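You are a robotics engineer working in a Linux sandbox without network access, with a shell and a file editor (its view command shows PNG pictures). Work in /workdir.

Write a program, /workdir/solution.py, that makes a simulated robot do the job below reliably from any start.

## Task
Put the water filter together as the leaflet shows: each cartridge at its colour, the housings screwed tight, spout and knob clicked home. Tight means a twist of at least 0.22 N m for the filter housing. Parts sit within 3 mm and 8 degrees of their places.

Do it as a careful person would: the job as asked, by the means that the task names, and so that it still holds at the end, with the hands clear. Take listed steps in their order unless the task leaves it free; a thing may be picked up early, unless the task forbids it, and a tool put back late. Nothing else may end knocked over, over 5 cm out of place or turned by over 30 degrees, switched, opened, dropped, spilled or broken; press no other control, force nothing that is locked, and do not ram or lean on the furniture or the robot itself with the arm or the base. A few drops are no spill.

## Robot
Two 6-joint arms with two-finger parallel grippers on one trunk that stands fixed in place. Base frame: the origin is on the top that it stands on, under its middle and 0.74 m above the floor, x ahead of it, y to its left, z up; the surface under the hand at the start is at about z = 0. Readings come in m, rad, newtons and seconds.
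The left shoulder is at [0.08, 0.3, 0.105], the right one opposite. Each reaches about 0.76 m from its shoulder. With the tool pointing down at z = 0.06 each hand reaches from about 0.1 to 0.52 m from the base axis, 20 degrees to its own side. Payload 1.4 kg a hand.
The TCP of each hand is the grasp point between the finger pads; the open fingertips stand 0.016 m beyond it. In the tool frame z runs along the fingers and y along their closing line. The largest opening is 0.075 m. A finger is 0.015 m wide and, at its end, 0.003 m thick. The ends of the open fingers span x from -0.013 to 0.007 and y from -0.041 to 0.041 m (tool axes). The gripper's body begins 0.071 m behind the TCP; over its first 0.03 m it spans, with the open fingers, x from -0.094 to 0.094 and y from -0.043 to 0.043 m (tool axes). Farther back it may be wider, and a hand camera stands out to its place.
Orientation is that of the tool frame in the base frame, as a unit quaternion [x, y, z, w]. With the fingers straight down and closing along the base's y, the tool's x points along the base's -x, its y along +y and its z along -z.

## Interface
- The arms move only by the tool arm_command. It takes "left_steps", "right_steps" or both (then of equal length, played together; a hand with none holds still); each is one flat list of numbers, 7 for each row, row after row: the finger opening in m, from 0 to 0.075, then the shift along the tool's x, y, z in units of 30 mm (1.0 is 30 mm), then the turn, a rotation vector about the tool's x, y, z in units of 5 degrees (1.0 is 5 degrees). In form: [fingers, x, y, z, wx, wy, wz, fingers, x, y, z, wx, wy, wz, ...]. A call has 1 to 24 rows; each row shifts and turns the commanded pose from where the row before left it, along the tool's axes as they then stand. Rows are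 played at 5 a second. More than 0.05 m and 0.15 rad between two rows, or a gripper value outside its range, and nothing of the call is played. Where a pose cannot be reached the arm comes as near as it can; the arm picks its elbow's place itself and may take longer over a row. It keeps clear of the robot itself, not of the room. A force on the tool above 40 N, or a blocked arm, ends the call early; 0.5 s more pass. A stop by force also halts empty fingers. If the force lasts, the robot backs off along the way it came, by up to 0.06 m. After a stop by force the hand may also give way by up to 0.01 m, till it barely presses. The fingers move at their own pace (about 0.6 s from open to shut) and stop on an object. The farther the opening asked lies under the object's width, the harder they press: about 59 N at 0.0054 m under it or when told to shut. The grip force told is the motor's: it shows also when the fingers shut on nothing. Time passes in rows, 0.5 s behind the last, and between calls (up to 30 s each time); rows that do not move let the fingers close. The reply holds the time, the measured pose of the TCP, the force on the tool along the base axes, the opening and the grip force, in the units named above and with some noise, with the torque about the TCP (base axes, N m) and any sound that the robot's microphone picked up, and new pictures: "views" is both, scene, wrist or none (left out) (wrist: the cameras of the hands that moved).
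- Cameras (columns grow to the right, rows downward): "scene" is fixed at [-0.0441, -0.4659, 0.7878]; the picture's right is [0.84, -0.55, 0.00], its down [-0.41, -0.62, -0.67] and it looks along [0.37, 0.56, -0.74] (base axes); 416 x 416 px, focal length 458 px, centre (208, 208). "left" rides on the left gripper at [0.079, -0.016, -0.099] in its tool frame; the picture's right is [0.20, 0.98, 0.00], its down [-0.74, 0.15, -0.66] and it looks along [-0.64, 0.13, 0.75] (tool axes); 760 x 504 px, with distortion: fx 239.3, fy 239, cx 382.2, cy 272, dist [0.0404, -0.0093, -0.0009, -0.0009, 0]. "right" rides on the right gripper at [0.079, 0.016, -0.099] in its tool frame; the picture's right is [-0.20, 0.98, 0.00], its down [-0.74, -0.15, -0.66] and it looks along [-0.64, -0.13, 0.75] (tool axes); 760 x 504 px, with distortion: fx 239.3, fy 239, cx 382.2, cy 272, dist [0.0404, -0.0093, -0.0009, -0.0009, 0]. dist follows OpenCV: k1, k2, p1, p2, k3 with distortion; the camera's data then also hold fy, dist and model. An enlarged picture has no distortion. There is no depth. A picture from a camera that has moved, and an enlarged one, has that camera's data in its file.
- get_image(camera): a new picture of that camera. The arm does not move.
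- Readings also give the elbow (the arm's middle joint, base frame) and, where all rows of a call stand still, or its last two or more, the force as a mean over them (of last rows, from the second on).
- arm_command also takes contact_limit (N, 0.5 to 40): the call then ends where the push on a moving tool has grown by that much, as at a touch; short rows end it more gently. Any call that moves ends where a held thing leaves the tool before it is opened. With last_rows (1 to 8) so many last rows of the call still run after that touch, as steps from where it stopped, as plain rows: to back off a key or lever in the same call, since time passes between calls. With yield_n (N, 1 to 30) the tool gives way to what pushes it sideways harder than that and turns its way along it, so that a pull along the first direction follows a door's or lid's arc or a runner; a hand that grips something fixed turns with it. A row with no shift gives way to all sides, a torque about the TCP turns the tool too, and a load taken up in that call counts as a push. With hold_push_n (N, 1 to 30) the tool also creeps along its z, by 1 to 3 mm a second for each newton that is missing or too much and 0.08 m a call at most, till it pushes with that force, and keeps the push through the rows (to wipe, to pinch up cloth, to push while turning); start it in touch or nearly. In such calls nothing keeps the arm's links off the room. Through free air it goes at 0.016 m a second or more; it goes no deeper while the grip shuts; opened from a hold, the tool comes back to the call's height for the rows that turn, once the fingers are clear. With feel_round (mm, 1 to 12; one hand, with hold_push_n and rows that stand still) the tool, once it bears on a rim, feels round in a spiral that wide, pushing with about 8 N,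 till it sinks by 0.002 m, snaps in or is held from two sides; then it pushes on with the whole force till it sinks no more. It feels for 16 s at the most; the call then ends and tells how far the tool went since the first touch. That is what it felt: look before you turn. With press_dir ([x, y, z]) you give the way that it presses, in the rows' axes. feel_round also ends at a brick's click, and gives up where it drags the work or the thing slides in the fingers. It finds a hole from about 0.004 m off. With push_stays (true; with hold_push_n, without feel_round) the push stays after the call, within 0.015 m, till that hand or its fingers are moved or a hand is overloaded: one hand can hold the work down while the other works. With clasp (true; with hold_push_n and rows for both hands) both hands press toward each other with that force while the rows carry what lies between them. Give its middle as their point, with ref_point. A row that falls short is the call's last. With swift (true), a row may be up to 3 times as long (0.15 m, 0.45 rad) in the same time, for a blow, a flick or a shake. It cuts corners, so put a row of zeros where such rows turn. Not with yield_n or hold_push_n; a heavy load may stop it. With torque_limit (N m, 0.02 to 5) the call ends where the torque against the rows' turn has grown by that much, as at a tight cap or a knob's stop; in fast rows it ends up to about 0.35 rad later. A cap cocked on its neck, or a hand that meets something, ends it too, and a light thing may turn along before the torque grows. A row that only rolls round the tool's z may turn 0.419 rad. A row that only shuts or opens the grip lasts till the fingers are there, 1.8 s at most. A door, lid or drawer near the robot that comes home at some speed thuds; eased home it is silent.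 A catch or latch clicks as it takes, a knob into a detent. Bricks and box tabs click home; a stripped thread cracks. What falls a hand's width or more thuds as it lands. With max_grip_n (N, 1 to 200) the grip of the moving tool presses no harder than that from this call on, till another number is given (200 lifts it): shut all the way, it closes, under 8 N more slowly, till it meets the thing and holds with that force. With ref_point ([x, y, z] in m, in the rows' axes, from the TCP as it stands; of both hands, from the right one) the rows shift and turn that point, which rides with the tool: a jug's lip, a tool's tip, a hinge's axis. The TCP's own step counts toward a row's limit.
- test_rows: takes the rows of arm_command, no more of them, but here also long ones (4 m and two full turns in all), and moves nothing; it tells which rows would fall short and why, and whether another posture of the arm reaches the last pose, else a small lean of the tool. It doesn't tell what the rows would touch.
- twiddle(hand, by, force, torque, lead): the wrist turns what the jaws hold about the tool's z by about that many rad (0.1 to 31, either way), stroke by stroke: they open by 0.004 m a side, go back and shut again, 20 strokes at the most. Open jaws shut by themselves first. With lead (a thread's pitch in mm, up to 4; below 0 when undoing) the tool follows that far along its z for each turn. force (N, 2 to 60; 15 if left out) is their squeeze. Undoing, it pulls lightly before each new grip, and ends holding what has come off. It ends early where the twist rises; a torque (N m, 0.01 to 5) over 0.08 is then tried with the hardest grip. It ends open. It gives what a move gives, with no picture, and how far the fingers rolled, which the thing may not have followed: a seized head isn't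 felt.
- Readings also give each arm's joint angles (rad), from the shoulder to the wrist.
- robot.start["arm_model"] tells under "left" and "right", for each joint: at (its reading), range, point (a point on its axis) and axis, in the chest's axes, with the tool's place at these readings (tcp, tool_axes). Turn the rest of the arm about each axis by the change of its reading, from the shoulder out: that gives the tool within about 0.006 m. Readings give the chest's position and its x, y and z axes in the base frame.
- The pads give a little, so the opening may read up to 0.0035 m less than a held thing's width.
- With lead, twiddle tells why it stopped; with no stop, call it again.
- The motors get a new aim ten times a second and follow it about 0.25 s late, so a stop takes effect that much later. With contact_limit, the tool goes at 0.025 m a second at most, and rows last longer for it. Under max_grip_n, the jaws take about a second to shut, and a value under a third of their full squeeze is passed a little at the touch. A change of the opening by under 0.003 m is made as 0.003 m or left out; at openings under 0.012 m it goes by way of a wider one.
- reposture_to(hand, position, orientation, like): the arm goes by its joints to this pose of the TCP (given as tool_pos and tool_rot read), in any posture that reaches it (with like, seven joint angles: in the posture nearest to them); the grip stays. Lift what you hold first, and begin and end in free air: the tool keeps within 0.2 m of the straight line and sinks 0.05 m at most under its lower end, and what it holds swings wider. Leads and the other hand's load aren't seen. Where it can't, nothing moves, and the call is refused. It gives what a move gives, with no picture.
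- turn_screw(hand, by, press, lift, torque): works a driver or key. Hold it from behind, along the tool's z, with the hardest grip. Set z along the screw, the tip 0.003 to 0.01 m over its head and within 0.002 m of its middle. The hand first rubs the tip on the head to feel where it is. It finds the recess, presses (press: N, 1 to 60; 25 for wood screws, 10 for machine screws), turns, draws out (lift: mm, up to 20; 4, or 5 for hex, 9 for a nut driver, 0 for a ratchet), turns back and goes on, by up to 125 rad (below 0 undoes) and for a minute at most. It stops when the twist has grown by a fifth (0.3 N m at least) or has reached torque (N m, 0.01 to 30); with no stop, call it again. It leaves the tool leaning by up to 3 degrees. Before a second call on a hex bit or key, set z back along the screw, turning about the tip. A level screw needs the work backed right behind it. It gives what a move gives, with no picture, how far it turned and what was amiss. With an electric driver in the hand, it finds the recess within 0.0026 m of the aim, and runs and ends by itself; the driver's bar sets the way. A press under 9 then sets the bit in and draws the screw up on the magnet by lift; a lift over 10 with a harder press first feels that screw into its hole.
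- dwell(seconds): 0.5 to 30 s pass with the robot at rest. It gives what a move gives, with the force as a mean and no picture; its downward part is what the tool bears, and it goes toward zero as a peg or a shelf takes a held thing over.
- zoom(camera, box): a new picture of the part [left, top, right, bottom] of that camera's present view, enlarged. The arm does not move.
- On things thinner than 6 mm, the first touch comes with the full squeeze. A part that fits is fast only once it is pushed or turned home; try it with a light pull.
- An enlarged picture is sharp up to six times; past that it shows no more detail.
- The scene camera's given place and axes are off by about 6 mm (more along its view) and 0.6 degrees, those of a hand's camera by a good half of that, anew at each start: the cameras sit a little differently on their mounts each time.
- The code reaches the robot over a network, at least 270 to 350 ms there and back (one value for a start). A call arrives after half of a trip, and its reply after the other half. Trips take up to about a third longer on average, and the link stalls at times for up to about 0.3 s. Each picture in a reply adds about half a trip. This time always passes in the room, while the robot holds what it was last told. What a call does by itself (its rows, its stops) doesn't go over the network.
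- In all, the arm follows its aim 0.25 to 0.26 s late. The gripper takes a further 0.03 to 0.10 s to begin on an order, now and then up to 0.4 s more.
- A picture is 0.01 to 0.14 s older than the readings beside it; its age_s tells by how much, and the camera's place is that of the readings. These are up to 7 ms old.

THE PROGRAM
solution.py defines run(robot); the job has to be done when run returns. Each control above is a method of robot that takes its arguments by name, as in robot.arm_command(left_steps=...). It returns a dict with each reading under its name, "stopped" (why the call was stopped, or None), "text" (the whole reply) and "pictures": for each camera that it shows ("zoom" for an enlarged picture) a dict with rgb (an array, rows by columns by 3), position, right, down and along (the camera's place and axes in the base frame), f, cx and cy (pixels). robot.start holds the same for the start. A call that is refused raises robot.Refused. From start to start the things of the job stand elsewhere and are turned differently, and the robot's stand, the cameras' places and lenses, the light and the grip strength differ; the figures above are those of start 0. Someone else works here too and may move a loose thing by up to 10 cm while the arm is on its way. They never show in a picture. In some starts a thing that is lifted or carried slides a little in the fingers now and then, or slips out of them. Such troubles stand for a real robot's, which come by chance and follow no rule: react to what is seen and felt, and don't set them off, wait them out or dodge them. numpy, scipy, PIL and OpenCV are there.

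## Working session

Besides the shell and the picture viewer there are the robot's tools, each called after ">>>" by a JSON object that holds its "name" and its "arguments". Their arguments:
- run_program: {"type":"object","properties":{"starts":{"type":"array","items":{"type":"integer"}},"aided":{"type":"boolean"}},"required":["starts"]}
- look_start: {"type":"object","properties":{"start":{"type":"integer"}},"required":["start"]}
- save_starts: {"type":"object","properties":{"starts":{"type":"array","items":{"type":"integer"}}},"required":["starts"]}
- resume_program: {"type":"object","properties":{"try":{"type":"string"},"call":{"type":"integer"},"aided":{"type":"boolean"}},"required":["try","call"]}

Start 0 reads:
time: 0.0
left_tool_pos: [0.3971, 0.2954, 0.1208]
left_tool_rot: [0.0, 1.0, -0.003, -0.003]
left_force: [-0.4, -0.5, 0.1]
left_ft_torque: [0.0, 0.02, 0.0]
left_opening: 0.0749
left_finger_force: 0.1
left_joint angles: [0.009, 0.433, 0.0, 1.314, 1.4, 1.564, 0.01]
left_elbow: [0.191, 0.299, 0.3452]
right_tool_pos: [0.3961, -0.2959, 0.1245]
right_tool_rot: [-0.001, 1.0, 0.003, -0.01]
right_force: [-0.9, -0.2, -0.5]
right_ft_torque: [0.0, -0.01, -0.03]
right_opening: 0.0749
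right_finger_force: 0.1
right_joint angles: [0.009, 0.445, 0.0, 1.286, 1.431, 1.564, 0.005]
right_elbow: [0.193, -0.2991, 0.3429]
chest position: [-0.0001, 0.0001, 0.105]
chest axes: [[1.0, 0.0, 0.0], [0.0, 1.0, 0.0], [0.0, 0.0, 1.0]]
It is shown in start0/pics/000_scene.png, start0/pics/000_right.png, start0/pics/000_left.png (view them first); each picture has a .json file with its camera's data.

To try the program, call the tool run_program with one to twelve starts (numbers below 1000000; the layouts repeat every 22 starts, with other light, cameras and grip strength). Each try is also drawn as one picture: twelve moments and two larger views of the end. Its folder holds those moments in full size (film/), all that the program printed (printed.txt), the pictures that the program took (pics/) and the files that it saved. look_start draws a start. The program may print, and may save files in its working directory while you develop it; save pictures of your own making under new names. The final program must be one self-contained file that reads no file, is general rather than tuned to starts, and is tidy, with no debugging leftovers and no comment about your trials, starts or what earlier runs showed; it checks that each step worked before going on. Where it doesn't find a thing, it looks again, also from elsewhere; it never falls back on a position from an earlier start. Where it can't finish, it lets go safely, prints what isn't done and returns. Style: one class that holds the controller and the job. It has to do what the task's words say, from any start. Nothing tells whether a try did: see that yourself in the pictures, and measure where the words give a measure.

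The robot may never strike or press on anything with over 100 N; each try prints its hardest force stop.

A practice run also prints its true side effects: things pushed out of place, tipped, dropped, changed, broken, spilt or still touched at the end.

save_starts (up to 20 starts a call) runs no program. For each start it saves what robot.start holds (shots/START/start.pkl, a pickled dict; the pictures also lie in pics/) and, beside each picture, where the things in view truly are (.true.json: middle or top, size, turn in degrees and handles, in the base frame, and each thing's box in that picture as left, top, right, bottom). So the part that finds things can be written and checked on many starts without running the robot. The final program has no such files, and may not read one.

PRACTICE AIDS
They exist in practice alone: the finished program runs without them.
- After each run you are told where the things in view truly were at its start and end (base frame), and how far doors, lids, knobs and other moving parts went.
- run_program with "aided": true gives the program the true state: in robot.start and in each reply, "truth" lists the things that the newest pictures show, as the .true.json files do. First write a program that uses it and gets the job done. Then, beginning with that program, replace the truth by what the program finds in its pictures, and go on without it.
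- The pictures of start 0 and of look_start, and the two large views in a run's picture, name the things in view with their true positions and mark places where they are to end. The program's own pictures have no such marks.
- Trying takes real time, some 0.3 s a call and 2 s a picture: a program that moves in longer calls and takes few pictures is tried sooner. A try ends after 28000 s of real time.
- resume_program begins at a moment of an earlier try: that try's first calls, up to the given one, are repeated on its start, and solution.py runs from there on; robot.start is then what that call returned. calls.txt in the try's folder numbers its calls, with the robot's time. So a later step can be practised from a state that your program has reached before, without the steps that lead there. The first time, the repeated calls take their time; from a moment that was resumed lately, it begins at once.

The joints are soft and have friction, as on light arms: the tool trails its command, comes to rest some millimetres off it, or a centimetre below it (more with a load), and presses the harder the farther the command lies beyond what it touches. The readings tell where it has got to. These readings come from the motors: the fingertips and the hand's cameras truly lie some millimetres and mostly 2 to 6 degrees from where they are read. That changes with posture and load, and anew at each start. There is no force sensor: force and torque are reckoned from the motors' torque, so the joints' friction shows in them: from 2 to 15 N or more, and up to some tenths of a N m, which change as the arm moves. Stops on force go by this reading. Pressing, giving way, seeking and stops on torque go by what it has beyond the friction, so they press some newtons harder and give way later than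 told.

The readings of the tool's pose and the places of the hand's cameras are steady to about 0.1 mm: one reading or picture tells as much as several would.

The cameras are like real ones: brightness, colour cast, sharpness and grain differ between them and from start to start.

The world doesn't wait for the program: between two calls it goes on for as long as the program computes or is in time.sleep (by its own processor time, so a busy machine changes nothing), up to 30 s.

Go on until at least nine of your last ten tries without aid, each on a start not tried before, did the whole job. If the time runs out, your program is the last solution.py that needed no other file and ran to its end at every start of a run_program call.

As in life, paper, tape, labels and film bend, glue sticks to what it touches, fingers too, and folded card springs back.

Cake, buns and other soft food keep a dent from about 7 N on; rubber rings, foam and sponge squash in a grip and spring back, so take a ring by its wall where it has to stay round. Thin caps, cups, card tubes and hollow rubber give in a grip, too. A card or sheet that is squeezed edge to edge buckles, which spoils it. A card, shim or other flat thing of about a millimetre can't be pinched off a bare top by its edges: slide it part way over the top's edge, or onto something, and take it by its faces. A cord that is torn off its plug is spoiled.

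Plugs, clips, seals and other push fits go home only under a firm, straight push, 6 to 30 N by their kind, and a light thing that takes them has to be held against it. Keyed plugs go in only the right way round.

```bash
cd /workdir; ls -laR . | head -50; cat start0/pics/*.json; nproc; free -g; python3 -V
```

```text
.:
total 16
drwxr-xr-x  4 agent agent 4096 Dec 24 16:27 .
drwxr-xr-x 22 root  root  4096 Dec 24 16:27 ..
drwxr-xr-x  2 agent agent 4096 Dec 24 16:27 pics
drwxr-xr-x  3 agent agent 4096 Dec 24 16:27 start0

./pics:
total 8
drwxr-xr-x 2 agent agent 4096 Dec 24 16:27 .
drwxr-xr-x 4 agent agent 4096 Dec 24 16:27 ..

./start0:
total 12
drwxr-xr-x 3 agent agent 4096 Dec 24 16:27 .
drwxr-xr-x 4 agent agent 4096 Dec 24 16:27 ..
drwxr-xr-x 2 agent agent 4096 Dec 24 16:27 pics

./start0/pics:
total 1276
drwxr-xr-x 2 agent agent   4096 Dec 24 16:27 .
drwxr-xr-x 3 agent agent   4096 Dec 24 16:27 ..
-rw-r--r-- 1 agent agent    278 Jan  1  1970 000_left.json
-rw-r--r-- 1 agent agent 496141 Jan  1  1970 000_left.png
-rw-r--r-- 1 agent agent    280 Jan  1  1970 000_right.json
-rw-r--r-- 1 agent agent 470175 Jan  1  1970 000_right.png
-rw-r--r-- 1 agent agent    200 Jan  1  1970 000_scene.json
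-rw-r--r-- 1 agent agent 315259 Jan  1  1970 000_scene.png
{"position": [0.3179, 0.2798, 0.2204], "right": [-0.2034, 0.9791, -0.0063], "down": [0.7423, 0.1584, 0.6509], "along": [0.6384, 0.1277, -0.7591], "f": 239.3, "cx": 382.2, "cy": 272.0, "fy": 239.0, "dist": [0.0404, -0.0093, -0.0009, -0.0009, 0], "model": "radial", "age_s": 0.02}{"position": [0.3196, -0.2795, 0.2248], "right": [0.2003, 0.9797, 0.0024], "down": [0.7516, -0.1553, 0.6411], "along": [0.6285, -0.1266, -0.7674], "f": 239.3, "cx": 382.2, "cy": 272.0, "fy": 239.0, "dist": [0.0404, -0.0093, -0.0009, -0.0009, 0], "model": "radial", "age_s": 0.047}{"position": [-0.0441, -0.4659, 0.7878], "right": [0.8356, -0.5493, 0.0], "down": [-0.4061, -0.6177, -0.6734], "along": [0.3699, 0.5627, -0.7393], "f": 457.8, "cx": 208.0, "cy": 208.0, "age_s": 0.021}2
               total        used        free      shared  buff/cache   available
Mem:               3           0           3           0           0           3
Swap:              0           0           0
Python 3.13.15
```

View /workdir/start0/pics/000_scene.png

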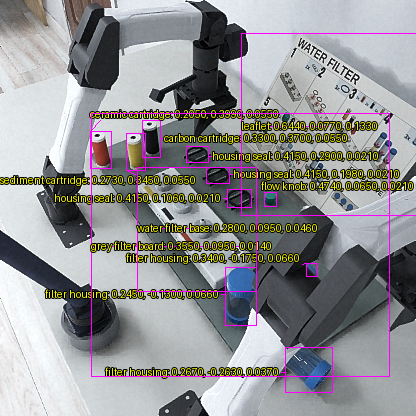

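View /workdir/start0/pics/000_right.png

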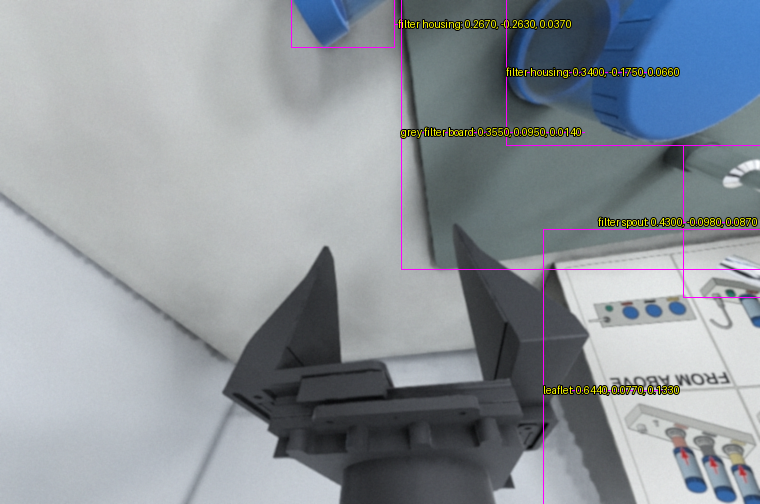

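View /workdir/start0/pics/000_left.png

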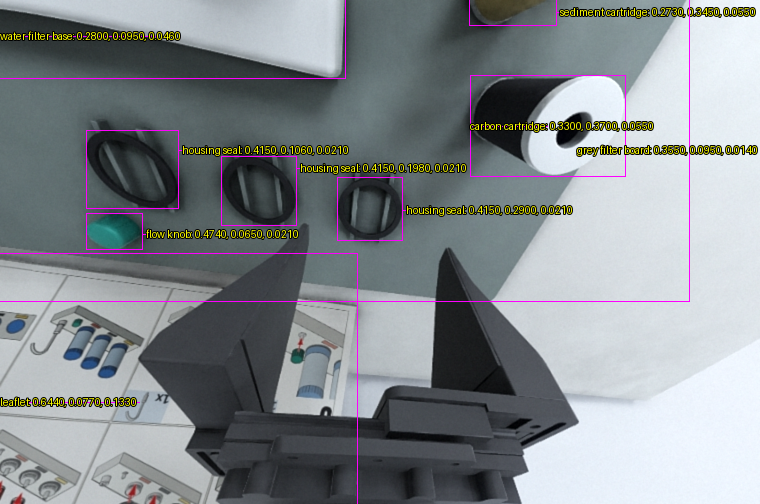

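>>> {"name": "save_starts", "arguments": {"starts": [0,1,2,3,4,5,6,7,8,9,10,11,12,13,14,15,16,17,18,19]}}

```text
shots/0: start.pkl, pics/000_scene.true.json, pics/000_right.true.json, pics/000_left.true.json
shots/1: start.pkl, pics/000_scene.true.json, pics/000_right.true.json, pics/000_left.true.json
shots/2: start.pkl, pics/000_scene.true.json, pics/000_right.true.json, pics/000_left.true.json
shots/3: start.pkl, pics/000_scene.true.json, pics/000_right.true.json, pics/000_left.true.json
shots/4: start.pkl, pics/000_scene.true.json, pics/000_right.true.json, pics/000_left.true.json
shots/5: start.pkl, pics/000_scene.true.json, pics/000_right.true.json, pics/000_left.true.json
shots/6: start.pkl, pics/000_scene.true.json, pics/000_right.true.json, pics/000_left.true.json
shots/7: start.pkl, pics/000_scene.true.json, pics/000_right.true.json, pics/000_left.true.json
shots/8: start.pkl, pics/000_scene.true.json, pics/000_right.true.json, pics/000_left.true.json
shots/9: start.pkl, pics/000_scene.true.json, pics/000_right.true.json, pics/000_left.true.json
shots/10: start.pkl, pics/000_scene.true.json, pics/000_right.true.json, pics/000_left.true.json
shots/11: start.pkl, pics/000_scene.true.json, pics/000_right.true.json, pics/000_left.true.json
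shots/12: start.pkl, pics/000_scene.true.json, pics/000_right.true.json, pics/000_left.true.json
shots/13: start.pkl, pics/000_scene.true.json, pics/000_right.true.json, pics/000_left.true.json
shots/14: start.pkl, pics/000_scene.true.json, pics/000_right.true.json, pics/000_left.true.json
shots/15: start.pkl, pics/000_scene.true.json, pics/000_right.true.json, pics/000_left.true.json
shots/16: start.pkl, pics/000_scene.true.json, pics/000_right.true.json, pics/000_left.true.json
shots/17: start.pkl, pics/000_scene.true.json, pics/000_right.true.json, pics/000_left.true.json
shots/18: start.pkl, pics/000_scene.true.json, pics/000_right.true.json, pics/000_left.true.json
shots/19: start.pkl, pics/000_scene.true.json, pics/000_right.true.json, pics/000_left.true.json
```

>>> {"name": "look_start", "arguments": {"start": 1}}

```text
time: 0.0
left_tool_pos: [0.3964, 0.2954, 0.1206]
left_tool_rot: [0.0, 1.0, -0.004, -0.003]
left_force: [-0.1, -0.4, 0.5]
left_ft_torque: [0.01, -0.03, -0.01]
left_opening: 0.0749
left_finger_force: 0.2
left_joint angles: [0.009, 0.431, 0.0, 1.316, 1.401, 1.562, 0.009]
left_elbow: [0.1899, 0.2991, 0.3451]
right_tool_pos: [0.3962, -0.2957, 0.1239]
right_tool_rot: [0.0, 1.0, 0.003, -0.01]
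right_force: [0.3, -0.1, -0.1]
right_ft_torque: [0.02, 0.01, -0.03]
right_opening: 0.0749
right_finger_force: 0.1
right_joint angles: [0.009, 0.443, 0.0, 1.288, 1.428, 1.564, 0.009]
right_elbow: [0.193, -0.2989, 0.3429]
chest position: [0.0, 0.0001, 0.1049]
chest axes: [[1.0, 0.0, 0.0], [0.0, 1.0, 0.0], [0.0, 0.0, 1.0]]
pictures: runs/002_start1/pics/000_scene.png, runs/002_start1/pics/000_right.png, runs/002_start1/pics/000_left.png
```

```bash
cd /workdir; ls shots/0 shots/0/pics; cat shots/0/pics/000_scene.true.json; echo; cat shots/0/pics/000_right.true.json; python3 -c "
import pickle
d=pickle.load(open('shots/0/start.pkl','rb'))
for k,v in d.items():
    if k=='pictures':
        for c,p in v.items(): print(c,{a:(b if a!='rgb' else b.shape) for a,b in p.items()})
    else: print(k,v)
"; pip list 2>/dev/null
```

```text
shots/0:
pics
start.pkl

shots/0/pics:
000_left.json
000_left.png
000_left.true.json
000_right.json
000_right.png
000_right.true.json
000_scene.json
000_scene.png
000_scene.true.json
{"time_s": 0.0, "things": [{"name": "housing seal", "centre": [0.415, 0.29, 0.021], "size": [0.056, 0.056, 0.004], "yaw": -90.0, "tilt": 0, "foot_top_z": [0.019, 0.023], "box": [186, 146, 208, 162]}, {"name": "sediment cartridge", "centre": [0.273, 0.345, 0.055], "size": [0.036, 0.036, 0.09], "yaw": -5.0, "tilt": 0, "foot_top_z": [0.01, 0.1], "box": [126, 133, 145, 170]}, {"name": "housing seal", "centre": [0.415, 0.198, 0.021], "size": [0.056, 0.056, 0.004], "yaw": -90.0, "tilt": 0, "foot_top_z": [0.019, 0.023], "box": [206, 167, 229, 183]}, {"name": "carbon cartridge", "centre": [0.33, 0.37, 0.055], "size": [0.036, 0.036, 0.09], "yaw": -90.0, "tilt": 0, "foot_top_z": [0.01, 0.1], "box": [142, 120, 160, 157]}, {"name": "housing seal", "centre": [0.415, 0.106, 0.021],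 "size": [0.056, 0.056, 0.004], "yaw": -90.0, "tilt": 0, "foot_top_z": [0.019, 0.023], "box": [227, 189, 251, 207]}, {"name": "ceramic cartridge", "centre": [0.205, 0.399, 0.055], "size": [0.036, 0.036, 0.09], "yaw": 167.0, "tilt": 0, "foot_top_z": [0.01, 0.1], "box": [90, 131, 111, 168]}, {"name": "filter housing", "centre": [0.245, -0.13, 0.066], "size": [0.054, 0.054, 0.112], "yaw": -90.0, "tilt": 0, "foot_top_z": [0.01, 0.122], "box": [225, 267, 256, 325]}, {"name": "filter housing", "centre": [0.267, -0.263, 0.037], "size": [0.054, 0.054, 0.112], "yaw": -166.0, "tilt": 89, "foot_top_z": [0.004, 0.069], "box": [285, 347, 332, 392]}, {"name": "filter housing", "centre": [0.34, -0.175, 0.066], "size": [0.054, 0.054, 0.112], "yaw": -90.0, "tilt": 0, "foot_top_z": [0.01, 0.122], "box": [306, 263, 317, 276]}, {"name": "filter spout", "centre": [0.43, -0.098, 0.087], "size": [0.076, 0.018, 0.153], "yaw": -90.0, "tilt": 4, "foot_top_z": [0.008, 0.166]}, {"name": "flow knob", "centre": [0.474, 0.065, 0.021], "size": [0.026, 0.026, 0.022], "yaw": 41.0, "tilt": 0, "foot_top_z": [0.01, 0.032], "box": [264, 192, 276, 206]}, {"name": "grey filter board", "centre": [0.355, 0.095, 0.014], "size": [0.72, 0.33, 0.028], "yaw": -90.0, "tilt": 0, "foot_top_z": [0.0, 0.028], "box": [91, 113, 389, 376]}, {"name": "water filter base", "centre": [0.28, 0.095, 0.046], "size": [0.33, 0.1, 0.071], "yaw": -90.0, "tilt": 0, "foot_top_z": [0.01, 0.081], "box": [137, 167, 256, 291]}, {"name": "leaflet", "centre": [0.644, 0.077, 0.133], "size": [0.42, 0.193, 0.265], "yaw": -92.0, "tilt": 0, "foot_top_z": [0.0, 0.265], "box": [241, 33, 416, 215]}]}
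{"time_s": 0.0, "things": [{"name": "housing seal", "centre": [0.415, 0.29, 0.021], "size": [0.056, 0.056, 0.004], "yaw": -90.0, "tilt": 0, "foot_top_z": [0.019, 0.023]}, {"name": "sediment cartridge", "centre": [0.273, 0.345, 0.055], "size": [0.036, 0.036, 0.09], "yaw": -5.0, "tilt": 0, "foot_top_z": [0.01, 0.1]}, {"name": "housing seal", "centre": [0.415, 0.198, 0.021], "size": [0.056, 0.056, 0.004], "yaw": -90.0, "tilt": 0, "foot_top_z": [0.019, 0.023]}, {"name": "carbon cartridge", "centre": [0.33, 0.37, 0.055], "size": [0.036, 0.036, 0.09], "yaw": -90.0, "tilt": 0, "foot_top_z": [0.01, 0.1]}, {"name": "housing seal", "centre": [0.415, 0.106, 0.021], "size": [0.056, 0.056, 0.004], "yaw": -90.0, "tilt": 0, "foot_top_z": [0.019, 0.023]}, {"name": "ceramic cartridge", "centre": [0.205, 0.399, 0.055], "size": [0.036, 0.036, 0.09], "yaw": 167.0, "tilt": 0, "foot_top_z": [0.01, 0.1]}, {"name": "filter housing", "centre": [0.245, -0.13, 0.066], "size": [0.054, 0.054, 0.112], "yaw": -90.0, "tilt": 0, "foot_top_z": [0.01, 0.122]}, {"name": "filter housing", "centre": [0.267, -0.263, 0.037], "size": [0.054, 0.054, 0.112], "yaw": -166.0, "tilt": 89, "foot_top_z": [0.004, 0.069], "box": [291, -4, 394, 47]}, {"name": "filter housing", "centre": [0.34, -0.175, 0.066], "size": [0.054, 0.054, 0.112], "yaw": -90.0, "tilt": 0, "foot_top_z": [0.01, 0.122], "box": [506, -4, 795, 145]}, {"name": "filter spout", "centre": [0.43, -0.098, 0.087], "size": [0.076, 0.018, 0.153], "yaw": -90.0, "tilt": 4, "foot_top_z": [0.008, 0.166], "box": [683, 145, 796, 297]}, {"name": "flow knob", "centre": [0.474, 0.065, 0.021], "size": [0.026, 0.026, 0.022], "yaw": 41.0, "tilt": 0, "foot_top_z": [0.01, 0.032]}, {"name": "grey filter board", "centre": [0.355, 0.095, 0.014], "size": [0.72, 0.33, 0.028], "yaw":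 -90.0, "tilt": 0, "foot_top_z": [0.0, 0.028], "box": [401, -3, 796, 269]}, {"name": "water filter base", "centre": [0.28, 0.095, 0.046], "size": [0.33, 0.1, 0.071], "yaw": -90.0, "tilt": 0, "foot_top_z": [0.01, 0.081]}, {"name": "leaflet", "centre": [0.644, 0.077, 0.133], "size": [0.42, 0.193, 0.265], "yaw": -92.0, "tilt": 0, "foot_top_z": [0.0, 0.265], "box": [543, 229, 796, 547]}]}stopped None
text time: 0.0
left_tool_pos: [0.3971, 0.2954, 0.1208]
left_tool_rot: [0.0, 1.0, -0.003, -0.003]
left_force: [-0.4, -0.5, 0.1]
left_ft_torque: [0.0, 0.02, 0.0]
left_opening: 0.0749
left_finger_force: 0.1
left_joint angles: [0.009, 0.433, 0.0, 1.314, 1.4, 1.564, 0.01]
left_elbow: [0.191, 0.299, 0.3452]
right_tool_pos: [0.3961, -0.2959, 0.1245]
right_tool_rot: [-0.001, 1.0, 0.003, -0.01]
right_force: [-0.9, -0.2, -0.5]
right_ft_torque: [0.0, -0.01, -0.03]
right_opening: 0.0749
right_finger_force: 0.1
right_joint angles: [0.009, 0.445, 0.0, 1.286, 1.431, 1.564, 0.005]
right_elbow: [0.193, -0.2991, 0.3429]
chest position: [-0.0001, 0.0001, 0.105]
chest axes: [[1.0, 0.0, 0.0], [0.0, 1.0, 0.0], [0.0, 0.0, 1.0]]
time 0.0
left_tool_pos [0.3971, 0.2954, 0.1208]
left_tool_rot [0.0, 1.0, -0.003, -0.003]
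left_force [-0.4, -0.5, 0.1]
left_ft_torque [0.0, 0.02, 0.0]
left_opening 0.0749
left_finger_force 0.1
left_joint angles [0.009, 0.433, 0.0, 1.314, 1.4, 1.564, 0.01]
left_elbow [0.191, 0.299, 0.3452]
right_tool_pos [0.3961, -0.2959, 0.1245]
right_tool_rot [-0.001, 1.0, 0.003, -0.01]
right_force [-0.9, -0.2, -0.5]
right_ft_torque [0.0, -0.01, -0.03]
right_opening 0.0749
right_finger_force 0.1
right_joint angles [0.009, 0.445, 0.0, 1.286, 1.431, 1.564, 0.005]
right_elbow [0.193, -0.2991, 0.3429]
chest position [-0.0001, 0.0001, 0.105]
chest axes [[1.0, 0.0, 0.0], [0.0, 1.0, 0.0], [0.0, 0.0, 1.0]]
scene {'position': array([-0.0441, -0.4659,  0.7878]), 'right': array([ 0.8356, -0.5493,  0.    ]), 'down': array([-0.4061, -0.6177, -0.6734]), 'along': array([ 0.3699,  0.5627, -0.7393]), 'f': 457.8, 'cx': 208.0, 'cy': 208.0, 'age_s': 0.021, 'rgb': (416, 416, 3)}
right {'position': array([ 0.3196, -0.2795,  0.2248]), 'right': array([0.2003, 0.9797, 0.0024]), 'down': array([ 0.7516, -0.1553,  0.6411]), 'along': array([ 0.6285, -0.1266, -0.7674]), 'f': 239.3, 'cx': 382.2, 'cy': 272.0, 'fy': 239.0, 'dist': array([ 0.0404, -0.0093, -0.0009, -0.0009,  0.    ]), 'model': 'radial', 'age_s': 0.047, 'rgb': (504, 760, 3)}
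left {'position': array([0.3179, 0.2798, 0.2204]), 'right': array([-0.2034,  0.9791, -0.0063]), 'down': array([0.7423, 0.1584, 0.6509]), 'along': array([ 0.6384,  0.1277, -0.7591]), 'f': 239.3, 'cx': 382.2, 'cy': 272.0, 'fy': 239.0, 'dist': array([ 0.0404, -0.0093, -0.0009, -0.0009,  0.    ]), 'model': 'radial', 'age_s': 0.02, 'rgb': (504, 760, 3)}
arm_model {'left': {'at': [0.00908, 0.43267, 0.0, 1.31388, 1.40063, 1.56434, 0.0096], 'range': [[-2.58309, 3.01942], [-1.53589, 2.05949], [0.0, 0.0], [0.03491, 3.05433], [-1.53589, 1.53589], [0.03491, 3.10669], [-2.05949, 2.05949]], 'point': [[0.06, 0.3, -0.0409], [0.08, 0.2998, 0.0], [0.08, 0.2998, 0.0], [0.1907, 0.2988, 0.2397], [0.4424, 0.2965, 0.2559], [0.4815, 0.2962, 0.1817], [0.4418, 0.2963, 0.1466]], 'axis': [[0.0, 0.0, -1.0], [0.0091, 1.0, 0.0], [0.0, 0.0, 0.0], [0.0091, 1.0, 0.0], [0.0091, 1.0, 0.0], [0.9999, -0.0091, -0.0056], [0.0057, 0.0064, 1.0]], 'slides': [False, False, False, False, False, False, False], 'tcp': [0.397, 0.2954, 0.0159], 'tool_axes': [[-1.0, -0.0005, 0.0057], [-0.0006, 1.0, -0.0064], [-0.0057, -0.0064, -1.0]]}, 'right': {'at': [0.00785, 0.44419, 0.0, 1.28561, 1.43065, 1.56312, 0.00541], 'range': [[-2.58309, 3.01942], [-1.53589, 2.05949], [0.0, 0.0], [0.03491, 3.05433], [-1.53589, 1.53589], [0.03491, 3.10669], [-2.05949, 2.05949]], 'point': [[0.06, -0.3, -0.0409], [0.08, -0.2998, 0.0], [0.08, -0.2998, 0.0], [0.1935, -0.2989, 0.2384], [0.4449, -0.2969, 0.2588], [0.4829, -0.2966, 0.1841], [0.4428, -0.2967, 0.1496]], 'axis': [[0.0, 0.0, 1.0], [-0.0079, 1.0, 0.0], [0.0, 0.0, 0.0], [-0.0079, 1.0, 0.0], [-0.0079, 1.0, 0.0], [-0.9998, -0.0079, 0.0191], [-0.0191, 0.0075, -0.9998]], 'slides': [False, False, False, False, False, False, False], 'tcp': [0.3963, -0.2958, 0.0194], 'tool_axes': [[-0.9998, -0.0026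, 0.0191], [-0.0024, 1.0, 0.0076], [-0.0191, 0.0075, -0.9998]]}}
```

```bash
cd /workdir; python3 -c "
import cv2,scipy,numpy,PIL; print(cv2.__version__,scipy.__version__,numpy.__version__,PIL.__version__)
import pickle,numpy as np
ims=[]
for s in range(12):
    d=pickle.load(open(f'shots/{s}/start.pkl','rb'))
    ims.append(d['pictures']['scene']['rgb'])
m=np.vstack([np.hstack(ims[i*4:i*4+4]) for i in range(3)])
cv2.imwrite('pics/scenes.png',m[...,::-1])
d=pickle.load(open(f'shots/0/start.pkl','rb'))
cv2.imwrite('pics/s0.png',cv2.resize(d['pictures']['scene']['rgb'][...,::-1],None,fx=3,fy=3,interpolation=cv2.INTER_CUBIC))
"; python3 - <<'E'
import json
for s in range(20):
    d=json.load(open(f'/workdir/shots/{s}/pics/000_scene.true.json'))
    print(s, json.load(open(f'/workdir/shots/{s}/pics/000_scene.json'))['position'])
    for t in sorted(d['things'],key=lambda t:t['name']): print('   ',t['name'],t['centre'],t['size'],t['yaw'],t['tilt'])
E
python3 -c "import torch" ; python3 -c "import mujoco"; python3 -c "import sklearn"; python3 -c "import matplotlib"; which gcc g++ cc
```

```text
4.12.0 1.16.1 2.3.5 12.3.0
0 [-0.0441, -0.4659, 0.7878]
    carbon cartridge [0.33, 0.37, 0.055] [0.036, 0.036, 0.09] -90.0 0
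    ceramic cartridge [0.205, 0.399, 0.055] [0.036, 0.036, 0.09] 167.0 0
    filter housing [0.245, -0.13, 0.066] [0.054, 0.054, 0.112] -90.0 0
    filter housing [0.267, -0.263, 0.037] [0.054, 0.054, 0.112] -166.0 89
    filter housing [0.34, -0.175, 0.066] [0.054, 0.054, 0.112] -90.0 0
    filter spout [0.43, -0.098, 0.087] [0.076, 0.018, 0.153] -90.0 4
    flow knob [0.474, 0.065, 0.021] [0.026, 0.026, 0.022] 41.0 0
    grey filter board [0.355, 0.095, 0.014] [0.72, 0.33, 0.028] -90.0 0
    housing seal [0.415, 0.29, 0.021] [0.056, 0.056, 0.004] -90.0 0
    housing seal [0.415, 0.198, 0.021] [0.056, 0.056, 0.004] -90.0 0
    housing seal [0.415, 0.106, 0.021] [0.056, 0.056, 0.004] -90.0 0
    leaflet [0.644, 0.077, 0.133] [0.42, 0.193, 0.265] -92.0 0
    sediment cartridge [0.273, 0.345, 0.055] [0.036, 0.036, 0.09] -5.0 0
    water filter base [0.28, 0.095, 0.046] [0.33, 0.1, 0.071] -90.0 0
1 [-0.0506, -0.3706, 0.894]
    carbon cartridge [0.301, 0.327, 0.055] [0.036, 0.036, 0.09] -11.0 0
    ceramic cartridge [0.223, 0.36, 0.055] [0.036, 0.036, 0.09] 135.0 0
    filter housing [0.221, -0.169, 0.037] [0.054, 0.054, 0.112] 86.0 90
    filter housing [0.217, -0.306, 0.037] [0.054, 0.054, 0.112] 172.0 91
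    filter housing [0.413, -0.269, 0.037] [0.054, 0.054, 0.112] 91.0 90
    filter spout [0.43, -0.148, 0.087] [0.076, 0.018, 0.153] -90.0 4
    flow knob [0.473, -0.101, 0.021] [0.026, 0.026, 0.022] 45.0 0
    grey filter board [0.355, 0.045, 0.014] [0.72, 0.33, 0.028] -90.0 0
    housing seal [0.415, 0.24, 0.021] [0.056, 0.056, 0.004] -90.0 0
    housing seal [0.415, 0.148, 0.021] [0.056, 0.056, 0.004] -90.0 0
    housing seal [0.415, 0.056, 0.021] [0.056, 0.056, 0.004] -90.0 0
    leaflet [0.639, 0.047, 0.133] [0.42, 0.193, 0.265] -92.0 0
    sediment cartridge [0.254, 0.248, 0.055] [0.036, 0.036, 0.09] 47.0 0
    water filter base [0.28, 0.045, 0.046] [0.33, 0.1, 0.071] -90.0 0
2 [-0.2272, -0.427, 0.7614]
    carbon cartridge [0.355, 0.386, 0.055] [0.036, 0.036, 0.09] 53.0 0
    ceramic cartridge [0.251, 0.442, 0.055] [0.036, 0.036, 0.09] -24.0 0
    filter housing [0.167, -0.122, 0.037] [0.054, 0.054, 0.112] 122.0 90
    filter housing [0.195, -0.25, 0.037] [0.054, 0.054, 0.112] 127.0 90
    filter housing [0.29, -0.175, 0.066] [0.054, 0.054, 0.112] -90.0 0
    filter spout [0.38, -0.099, 0.087] [0.076, 0.018, 0.153] -90.0 4
    flow knob [0.431, 0.001, 0.021] [0.026, 0.026, 0.022] -86.0 0
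    grey filter board [0.305, 0.095, 0.014] [0.72, 0.33, 0.028] -90.0 0
    housing seal [0.365, 0.29, 0.021] [0.056, 0.056, 0.004] -90.0 0
    housing seal [0.365, 0.198, 0.021] [0.056, 0.056, 0.004] -90.0 0
    housing seal [0.365, 0.106, 0.021] [0.056, 0.056, 0.004] -90.0 0
    leaflet [0.592, 0.075, 0.133] [0.42, 0.193, 0.265] -92.0 0
    sediment cartridge [0.154, 0.349, 0.055] [0.036, 0.036, 0.09] 50.0 0
    water filter base [0.23, 0.095, 0.046] [0.33, 0.1, 0.071] -90.0 0
3 [-0.1485, -0.3188, 0.8563]
    carbon cartridge [0.377, 0.379, 0.055] [0.036, 0.036, 0.09] -114.0 0
    ceramic cartridge [0.23, 0.434, 0.055] [0.036, 0.036, 0.09] 65.0 0
    filter housing [0.201, -0.132, 0.037] [0.054, 0.054, 0.112] 108.0 90
    filter housing [0.225, -0.266, 0.037] [0.054, 0.054, 0.112] -131.0 102
    filter housing [0.357, -0.173, 0.037] [0.054, 0.054, 0.112] 130.0 90
    filter spout [0.43, -0.098, 0.087] [0.076, 0.018, 0.153] -90.0 4
    flow knob [0.451, -0.024, 0.021] [0.026, 0.026, 0.022] -132.0 0
    grey filter board [0.355, 0.095, 0.014] [0.72, 0.33, 0.028] -90.0 0
    housing seal [0.415, 0.29, 0.021] [0.056, 0.056, 0.004] -90.0 0
    housing seal [0.415, 0.198, 0.021] [0.056, 0.056, 0.004] -90.0 0
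    housing seal [0.415, 0.106, 0.021] [0.056, 0.056, 0.004] -90.0 0
    leaflet [0.638, 0.079, 0.133] [0.42, 0.193, 0.265] -90.0 0
    sediment cartridge [0.221, 0.319, 0.055] [0.036, 0.036, 0.09] 154.0 0
    water filter base [0.28, 0.095, 0.046] [0.33, 0.1, 0.071] -90.0 0
4 [-0.1121, -0.5005, 0.7319]
    carbon cartridge [0.33, 0.42, 0.055] [0.036, 0.036, 0.09] -90.0 0
    ceramic cartridge [0.217, 0.462, 0.055] [0.036, 0.036, 0.09] -168.0 0
    filter housing [0.245, -0.08, 0.066] [0.054, 0.054, 0.112] -90.0 0
    filter housing [0.251, -0.206, 0.037] [0.054, 0.054, 0.112] -173.0 90
    filter housing [0.303, -0.102, 0.037] [0.054, 0.054, 0.112] 175.0 90
    filter spout [0.43, -0.048, 0.087] [0.076, 0.018, 0.153] -90.0 4
    flow knob [0.38, 0.074, 0.021] [0.026, 0.026, 0.022] -29.0 0
    grey filter board [0.355, 0.145, 0.014] [0.72, 0.33, 0.028] -90.0 0
    housing seal [0.415, 0.34, 0.021] [0.056, 0.056, 0.004] -90.0 0
    housing seal [0.415, 0.248, 0.021] [0.056, 0.056, 0.004] -90.0 0
    housing seal [0.415, 0.156, 0.021] [0.056, 0.056, 0.004] -90.0 0
    leaflet [0.644, 0.106, 0.133] [0.42, 0.193, 0.265] -87.0 0
    water filter base [0.28, 0.145, 0.046] [0.33, 0.1, 0.071] -90.0 0
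5 [-0.2445, 1.2221, 0.6605]
    carbon cartridge [0.28, 0.47, 0.055] [0.036, 0.036, 0.09] -90.0 0
    ceramic cartridge [0.265, 0.542, 0.055] [0.036, 0.036, 0.09] 143.0 0
    filter housing [0.195, -0.03, 0.066] [0.054, 0.054, 0.112] -90.0 0
    filter housing [0.158, -0.113, 0.037] [0.054, 0.054, 0.112] -122.0 90
    filter spout [0.38, 0.002, 0.087] [0.076, 0.018, 0.153] -90.0 4
    flow knob [0.445, 0.068, 0.021] [0.026, 0.026, 0.022] -177.0 0
    grey filter board [0.305, 0.195, 0.014] [0.72, 0.33, 0.028] -90.0 0
    housing seal [0.365, 0.39, 0.021] [0.056, 0.056, 0.004] -90.0 0
    housing seal [0.365, 0.298, 0.021] [0.056, 0.056, 0.004] -90.0 0
    housing seal [0.365, 0.206, 0.021] [0.056, 0.056, 0.004] -90.0 0
    leaflet [0.59, 0.216, 0.133] [0.42, 0.193, 0.265] -89.0 0
    sediment cartridge [0.225, 0.403, 0.055] [0.036, 0.036, 0.09] -118.0 0
    water filter base [0.23, 0.195, 0.046] [0.33, 0.1, 0.071] -90.0 0
6 [-0.2406, -0.5146, 1.1676]
    carbon cartridge [0.353, 0.317, 0.055] [0.036, 0.036, 0.09] -36.0 0
    ceramic cartridge [0.278, 0.394, 0.055] [0.036, 0.036, 0.09] -120.0 0
    filter housing [0.245, -0.18, 0.066] [0.054, 0.054, 0.112] -90.0 0
    filter housing [0.236, -0.31, 0.037] [0.054, 0.054, 0.112] 157.0 90
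    filter housing [0.363, -0.29, 0.037] [0.054, 0.054, 0.112] -57.0 90
    filter spout [0.43, -0.149, 0.087] [0.076, 0.018, 0.153] -90.0 4
    flow knob [0.414, -0.009, 0.021] [0.026, 0.026, 0.022] -177.0 0
    grey filter board [0.355, 0.045, 0.014] [0.72, 0.33, 0.028] -90.0 0
    housing seal [0.415, 0.24, 0.021] [0.056, 0.056, 0.004] -90.0 0
    housing seal [0.415, 0.148, 0.021] [0.056, 0.056, 0.004] -90.0 0
    housing seal [0.415, 0.056, 0.021] [0.056, 0.056, 0.004] -90.0 0
    leaflet [0.643, 0.042, 0.133] [0.42, 0.193, 0.265] -89.0 0
    sediment cartridge [0.216, 0.265, 0.055] [0.036, 0.036, 0.09] -149.0 0
    water filter base [0.28, 0.045, 0.046] [0.33, 0.1, 0.071] -90.0 0
7 [-0.1906, -0.4165, 0.7322]
    carbon cartridge [0.367, 0.42, 0.055] [0.036, 0.036, 0.09] -81.0 0
    ceramic cartridge [0.23, 0.481, 0.055] [0.036, 0.036, 0.09] -56.0 0
    filter housing [0.245, -0.08, 0.066] [0.054, 0.054, 0.112] -90.0 0
    filter housing [0.29, -0.222, 0.036] [0.054, 0.054, 0.112] -28.0 81
    filter housing [0.325, -0.108, 0.037] [0.054, 0.054, 0.112] -164.0 90
    filter spout [0.43, -0.048, 0.087] [0.076, 0.018, 0.153] -90.0 4
    flow knob [0.451, 0.085, 0.021] [0.026, 0.026, 0.022] -22.0 0
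    grey filter board [0.355, 0.145, 0.014] [0.72, 0.33, 0.028] -90.0 0
    housing seal [0.415, 0.34, 0.021] [0.056, 0.056, 0.004] -90.0 0
    housing seal [0.415, 0.248, 0.021] [0.056, 0.056, 0.004] -90.0 0
    housing seal [0.415, 0.156, 0.021] [0.056, 0.056, 0.004] -90.0 0
    sediment cartridge [0.305, 0.391, 0.055] [0.036, 0.036, 0.09] 65.0 0
    water filter base [0.28, 0.145, 0.046] [0.33, 0.1, 0.071] -90.0 0
8 [0.005, -0.3637, 0.8695]
    carbon cartridge [0.342, 0.396, 0.055] [0.036, 0.036, 0.09] 93.0 0
    ceramic cartridge [0.219, 0.428, 0.055] [0.036, 0.036, 0.09] 101.0 0
    filter housing [0.245, -0.13, 0.066] [0.054, 0.054, 0.112] -90.0 0
    filter housing [0.245, -0.22, 0.066] [0.054, 0.054, 0.112] -90.0 0
    filter housing [0.34, -0.175, 0.066] [0.054, 0.054, 0.112] -90.0 0
    filter spout [0.43, -0.098, 0.087] [0.076, 0.018, 0.153] -90.0 4
    flow knob [0.501, 0.069, 0.021] [0.026, 0.026, 0.022] 6.0 0
    grey filter board [0.355, 0.095, 0.014] [0.72, 0.33, 0.028] -90.0 0
    housing seal [0.415, 0.29, 0.021] [0.056, 0.056, 0.004] -90.0 0
    housing seal [0.415, 0.198, 0.021] [0.056, 0.056, 0.004] -90.0 0
    housing seal [0.415, 0.106, 0.021] [0.056, 0.056, 0.004] -90.0 0
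    leaflet [0.643, 0.167, 0.133] [0.42, 0.193, 0.265] -87.0 0
    sediment cartridge [0.216, 0.329, 0.055] [0.036, 0.036, 0.09] 89.0 0
    water filter base [0.28, 0.095, 0.046] [0.33, 0.1, 0.071] -90.0 0
9 [-0.165, -0.3241, 0.8558]
    carbon cartridge [0.379, 0.46, 0.055] [0.036, 0.036, 0.09] 152.0 0
    ceramic cartridge [0.291, 0.559, 0.017] [0.036, 0.036, 0.09] -179.0 90
    filter housing [0.245, -0.08, 0.066] [0.054, 0.054, 0.112] -90.0 0
    filter housing [0.262, -0.18, 0.037] [0.054, 0.054, 0.112] -97.0 90
    filter housing [0.386, -0.133, 0.037] [0.054, 0.054, 0.112] -14.0 90
    filter spout [0.43, -0.048, 0.087] [0.076, 0.018, 0.153] -90.0 4
    flow knob [0.448, 0.089, 0.021] [0.026, 0.026, 0.022] -81.0 0
    grey filter board [0.355, 0.145, 0.014] [0.72, 0.33, 0.028] -90.0 0
    housing seal [0.415, 0.34, 0.021] [0.056, 0.056, 0.004] -90.0 0
    housing seal [0.415, 0.248, 0.021] [0.056, 0.056, 0.004] -90.0 0
    housing seal [0.415, 0.156, 0.021] [0.056, 0.056, 0.004] -90.0 0
    sediment cartridge [0.275, 0.401, 0.055] [0.036, 0.036, 0.09] -128.0 0
    water filter base [0.28, 0.145, 0.046] [0.33, 0.1, 0.071] -90.0 0
10 [-0.1241, -0.2406, 0.9081]
    carbon cartridge [0.311, 0.44, 0.055] [0.036, 0.036, 0.09] -108.0 0
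    ceramic cartridge [0.226, 0.483, 0.055] [0.036, 0.036, 0.09] -138.0 0
    filter housing [0.245, -0.08, 0.066] [0.054, 0.054, 0.112] -90.0 0
    filter housing [0.251, -0.135, 0.037] [0.054, 0.054, 0.112] 111.0 90
    filter housing [0.34, -0.125, 0.066] [0.054, 0.054, 0.112] -90.0 0
    filter spout [0.43, -0.048, 0.087] [0.076, 0.018, 0.153] -90.0 4
    flow knob [0.484, 0.029, 0.021] [0.026, 0.026, 0.022] -72.0 0
    grey filter board [0.355, 0.145, 0.014] [0.72, 0.33, 0.028] -90.0 0
    housing seal [0.415, 0.34, 0.021] [0.056, 0.056, 0.004] -90.0 0
    housing seal [0.415, 0.248, 0.021] [0.056, 0.056, 0.004] -90.0 0
    housing seal [0.415, 0.156, 0.021] [0.056, 0.056, 0.004] -90.0 0
    sediment cartridge [0.194, 0.387, 0.055] [0.036, 0.036, 0.09] 92.0 0
    water filter base [0.28, 0.145, 0.046] [0.33, 0.1, 0.071] -90.0 0
11 [0.0681, -0.3849, 0.9042]
    carbon cartridge [0.343, 0.438, 0.055] [0.036, 0.036, 0.09] 135.0 0
    ceramic cartridge [0.234, 0.458, 0.055] [0.036, 0.036, 0.09] -99.0 0
    filter housing [0.173, -0.116, 0.035] [0.054, 0.054, 0.112] -118.0 82
    filter housing [0.129, -0.195, 0.027] [0.054, 0.054, 0.112] -179.0 90
    filter housing [0.34, -0.125, 0.066] [0.054, 0.054, 0.112] -90.0 0
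    filter spout [0.43, -0.048, 0.087] [0.076, 0.018, 0.153] -90.0 4
    flow knob [0.377, 0.057, 0.021] [0.026, 0.026, 0.022] -107.0 0
    grey filter board [0.355, 0.145, 0.014] [0.72, 0.33, 0.028] -90.0 0
    housing seal [0.415, 0.34, 0.021] [0.056, 0.056, 0.004] -90.0 0
    housing seal [0.415, 0.248, 0.021] [0.056, 0.056, 0.004] -90.0 0
    housing seal [0.415, 0.156, 0.021] [0.056, 0.056, 0.004] -90.0 0
    leaflet [0.653, 0.121, 0.133] [0.42, 0.193, 0.265] -90.0 0
    sediment cartridge [0.311, 0.371, 0.055] [0.036, 0.036, 0.09] 77.0 0
    water filter base [0.28, 0.145, 0.046] [0.33, 0.1, 0.071] -90.0 0
12 [-0.2153, -0.4581, 0.6619]
    carbon cartridge [0.367, 0.422, 0.055] [0.036, 0.036, 0.09] 69.0 0
    filter housing [0.232, -0.068, 0.037] [0.054, 0.054, 0.112] 80.0 90
    filter housing [0.179, -0.158, 0.035] [0.054, 0.054, 0.112] -180.0 100
    filter housing [0.356, -0.116, 0.037] [0.054, 0.054, 0.112] 102.0 90
    filter spout [0.43, -0.048, 0.087] [0.076, 0.018, 0.153] -90.0 4
    flow knob [0.455, 0.091, 0.021] [0.026, 0.026, 0.022] 148.0 0
    grey filter board [0.355, 0.145, 0.014] [0.72, 0.33, 0.028] -90.0 0
    housing seal [0.415, 0.34, 0.021] [0.056, 0.056, 0.004] -90.0 0
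    housing seal [0.415, 0.248, 0.021] [0.056, 0.056, 0.004] -90.0 0
    housing seal [0.415, 0.156, 0.021] [0.056, 0.056, 0.004] -90.0 0
    leaflet [0.641, 0.206, 0.133] [0.42, 0.193, 0.265] -92.0 0
    sediment cartridge [0.144, 0.336, 0.017] [0.036, 0.036, 0.09] 94.0 90
    water filter base [0.28, 0.145, 0.046] [0.33, 0.1, 0.071] -90.0 0
13 [-0.1381, -0.3964, 0.8612]
    carbon cartridge [0.33, 0.37, 0.055] [0.036, 0.036, 0.09] -90.0 0
    ceramic cartridge [0.116, 0.424, 0.018] [0.036, 0.036, 0.09] -102.0 90
    filter housing [0.246, -0.155, 0.037] [0.054, 0.054, 0.112] -142.0 90
    filter housing [0.2, -0.255, 0.037] [0.054, 0.054, 0.112] 56.0 90
    filter housing [0.356, -0.231, 0.037] [0.054, 0.054, 0.112] -82.0 90
    filter spout [0.43, -0.098, 0.087] [0.076, 0.018, 0.153] -90.0 4
    flow knob [0.452, 0.045, 0.021] [0.026, 0.026, 0.022] 38.0 0
    grey filter board [0.355, 0.095, 0.014] [0.72, 0.33, 0.028] -90.0 0
    housing seal [0.415, 0.29, 0.021] [0.056, 0.056, 0.004] -90.0 0
    housing seal [0.415, 0.198, 0.021] [0.056, 0.056, 0.004] -90.0 0
    housing seal [0.415, 0.106, 0.021] [0.056, 0.056, 0.004] -90.0 0
    leaflet [0.649, 0.095, 0.133] [0.42, 0.193, 0.265] -90.0 0
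    sediment cartridge [0.265, 0.32, 0.055] [0.036, 0.036, 0.09] 105.0 0
    water filter base [0.28, 0.095, 0.046] [0.33, 0.1, 0.071] -90.0 0
14 [-0.0859, -0.6227, 1.1027]
    carbon cartridge [0.378, 0.321, 0.055] [0.036, 0.036, 0.09] 76.0 0
    ceramic cartridge [0.226, 0.367, 0.055] [0.036, 0.036, 0.09] 85.0 0
    filter housing [0.169, -0.255, 0.034] [0.054, 0.054, 0.112] -130.0 98
    filter housing [0.302, -0.195, 0.037] [0.054, 0.054, 0.112] 144.0 90
    filter spout [0.43, -0.148, 0.087] [0.076, 0.018, 0.153] -90.0 4
    flow knob [0.509, -0.069, 0.021] [0.026, 0.026, 0.022] 180.0 0
    grey filter board [0.355, 0.045, 0.014] [0.72, 0.33, 0.028] -90.0 0
    housing seal [0.415, 0.24, 0.021] [0.056, 0.056, 0.004] -90.0 0
    housing seal [0.415, 0.148, 0.021] [0.056, 0.056, 0.004] -90.0 0
    housing seal [0.415, 0.056, 0.021] [0.056, 0.056, 0.004] -90.0 0
    leaflet [0.638, 0.055, 0.133] [0.42, 0.193, 0.265] -90.0 0
    sediment cartridge [0.27, 0.265, 0.055] [0.036, 0.036, 0.09] 117.0 0
    water filter base [0.28, 0.045, 0.046] [0.33, 0.1, 0.071] -90.0 0
15 [-0.1626, -0.4028, 0.8917]
    carbon cartridge [0.291, 0.294, 0.055] [0.036, 0.036, 0.09] 112.0 0
    ceramic cartridge [0.167, 0.473, 0.017] [0.036, 0.036, 0.09] 176.0 90
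    filter housing [0.195, -0.18, 0.066] [0.054, 0.054, 0.112] -90.0 0
    filter housing [0.189, -0.312, 0.037] [0.054, 0.054, 0.112] -176.0 89
    filter housing [0.301, -0.234, 0.066] [0.054, 0.054, 0.112] -99.0 0
    filter spout [0.38, -0.149, 0.087] [0.076, 0.018, 0.153] -90.0 4
    flow knob [0.43, 0.022, 0.021] [0.026, 0.026, 0.022] 12.0 0
    grey filter board [0.305, 0.045, 0.014] [0.72, 0.33, 0.028] -90.0 0
    housing seal [0.365, 0.24, 0.021] [0.056, 0.056, 0.004] -90.0 0
    housing seal [0.365, 0.148, 0.021] [0.056, 0.056, 0.004] -90.0 0
    housing seal [0.365, 0.056, 0.021] [0.056, 0.056, 0.004] -90.0 0
    leaflet [0.584, 0.022, 0.133] [0.42, 0.193, 0.265] -90.0 0
    sediment cartridge [0.173, 0.278, 0.055] [0.036, 0.036, 0.09] -78.0 0
    water filter base [0.23, 0.045, 0.046] [0.33, 0.1, 0.071] -90.0 0
16 [-0.1336, 0.9519, 0.4357]
    carbon cartridge [0.33, 0.53, 0.055] [0.036, 0.036, 0.09] -138.0 0
    ceramic cartridge [0.153, 0.546, 0.055] [0.036, 0.036, 0.09] -129.0 0
    filter housing [0.195, -0.03, 0.066] [0.054, 0.054, 0.112] -90.0 0
    filter housing [0.15, -0.115, 0.037] [0.054, 0.054, 0.112] 146.0 90
    filter housing [0.321, -0.096, 0.037] [0.054, 0.054, 0.112] 168.0 90
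    filter spout [0.38, 0.002, 0.087] [0.076, 0.018, 0.153] -90.0 4
    flow knob [0.438, 0.165, 0.021] [0.026, 0.026, 0.022] -78.0 0
    grey filter board [0.305, 0.195, 0.014] [0.72, 0.33, 0.028] -90.0 0
    housing seal [0.365, 0.39, 0.021] [0.056, 0.056, 0.004] -90.0 0
    housing seal [0.365, 0.298, 0.021] [0.056, 0.056, 0.004] -90.0 0
    housing seal [0.365, 0.206, 0.021] [0.056, 0.056, 0.004] -90.0 0
    leaflet [0.59, 0.193, 0.133] [0.42, 0.193, 0.265] -92.0 0
    sediment cartridge [0.262, 0.513, 0.055] [0.036, 0.036, 0.09] -77.0 0
    water filter base [0.23, 0.195, 0.046] [0.33, 0.1, 0.071] -90.0 0
17 [-0.1086, -0.4419, 0.7611]
    carbon cartridge [0.34, 0.433, 0.055] [0.036, 0.036, 0.09] 46.0 0
    ceramic cartridge [0.223, 0.482, 0.055] [0.036, 0.036, 0.09] 5.0 0
    filter housing [0.245, -0.08, 0.066] [0.054, 0.054, 0.112] -90.0 0
    filter housing [0.28, -0.203, 0.037] [0.054, 0.054, 0.112] 160.0 89
    filter housing [0.326, -0.113, 0.037] [0.054, 0.054, 0.112] -93.0 90
    filter spout [0.43, -0.048, 0.087] [0.076, 0.018, 0.153] -90.0 4
    flow knob [0.373, 0.072, 0.021] [0.026, 0.026, 0.022] -93.0 0
    grey filter board [0.355, 0.145, 0.014] [0.72, 0.33, 0.028] -90.0 0
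    housing seal [0.415, 0.34, 0.021] [0.056, 0.056, 0.004] -90.0 0
    housing seal [0.415, 0.248, 0.021] [0.056, 0.056, 0.004] -90.0 0
    housing seal [0.415, 0.156, 0.021] [0.056, 0.056, 0.004] -90.0 0
    leaflet [0.64, 0.178, 0.133] [0.42, 0.193, 0.265] -88.0 0
    sediment cartridge [0.289, 0.349, 0.055] [0.036, 0.036, 0.09] 160.0 0
    water filter base [0.28, 0.145, 0.046] [0.33, 0.1, 0.071] -90.0 0
18 [-0.6758, 1.1053, 1.089]
    carbon cartridge [0.397, 0.434, 0.055] [0.036, 0.036, 0.09] -70.0 0
    ceramic cartridge [0.231, 0.486, 0.055] [0.036, 0.036, 0.09] 165.0 0
    filter housing [0.203, -0.07, 0.037] [0.054, 0.054, 0.112] 157.0 90
    filter housing [0.272, -0.207, 0.037] [0.054, 0.054, 0.112] -134.0 90
    filter housing [0.34, -0.125, 0.066] [0.054, 0.054, 0.112] -90.0 0
    filter spout [0.43, -0.049, 0.087] [0.076, 0.018, 0.153] -90.0 4
    flow knob [0.491, 0.008, 0.021] [0.026, 0.026, 0.022] -31.0 0
    grey filter board [0.355, 0.145, 0.014] [0.72, 0.33, 0.028] -90.0 0
    housing seal [0.415, 0.34, 0.021] [0.056, 0.056, 0.004] -90.0 0
    housing seal [0.415, 0.248, 0.021] [0.056, 0.056, 0.004] -90.0 0
    housing seal [0.415, 0.156, 0.021] [0.056, 0.056, 0.004] -90.0 0
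    leaflet [0.649, 0.145, 0.133] [0.42, 0.193, 0.265] -90.0 0
    sediment cartridge [0.265, 0.411, 0.055] [0.036, 0.036, 0.09] 110.0 0
    water filter base [0.28, 0.145, 0.046] [0.33, 0.1, 0.071] -90.0 0
19 [-0.1169, -0.3266, 0.8868]
    carbon cartridge [0.278, 0.317, 0.055] [0.036, 0.036, 0.09] 41.0 0
    ceramic cartridge [0.208, 0.36, 0.055] [0.036, 0.036, 0.09] 4.0 0
    filter housing [0.194, -0.173, 0.037] [0.054, 0.054, 0.112] 157.0 89
    filter housing [0.22, -0.296, 0.037] [0.054, 0.054, 0.112] 37.0 90
    filter housing [0.362, -0.229, 0.037] [0.054, 0.054, 0.112] 69.0 90
    filter spout [0.43, -0.148, 0.087] [0.076, 0.018, 0.153] -90.0 4
    flow knob [0.431, -0.005, 0.021] [0.026, 0.026, 0.022] 21.0 0
    grey filter board [0.355, 0.045, 0.014] [0.72, 0.33, 0.028] -90.0 0
    housing seal [0.415, 0.24, 0.021] [0.056, 0.056, 0.004] -90.0 0
    housing seal [0.415, 0.148, 0.021] [0.056, 0.056, 0.004] -90.0 0
    housing seal [0.415, 0.056, 0.021] [0.056, 0.056, 0.004] -90.0 0
    leaflet [0.644, 0.076, 0.133] [0.42, 0.193, 0.265] -93.0 0
    sediment cartridge [0.202, 0.246, 0.055] [0.036, 0.036, 0.09] 82.0 0
    water filter base [0.28, 0.045, 0.046] [0.33, 0.1, 0.071] -90.0 0Traceback (most recent call last):
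  File "<string>", line 1, in <module>
    import torch
ModuleNotFoundError: No module named 'torch'
Traceback (most recent call last):
  File "<string>", line 1, in <module>
    import sklearn
ModuleNotFoundError: No module named 'sklearn'
Traceback (most recent call last):
  File "<string>", line 1, in <module>
    import matplotlib
ModuleNotFoundError: No module named 'matplotlib'
which: no gcc in (/usr/local/sbin:/usr/local/bin:/usr/sbin:/usr/bin:/sbin:/bin)
which: no g++ in (/usr/local/sbin:/usr/local/bin:/usr/sbin:/usr/bin:/sbin:/bin)
which: no cc in (/usr/local/sbin:/usr/local/bin:/usr/sbin:/usr/bin:/sbin:/bin)
```

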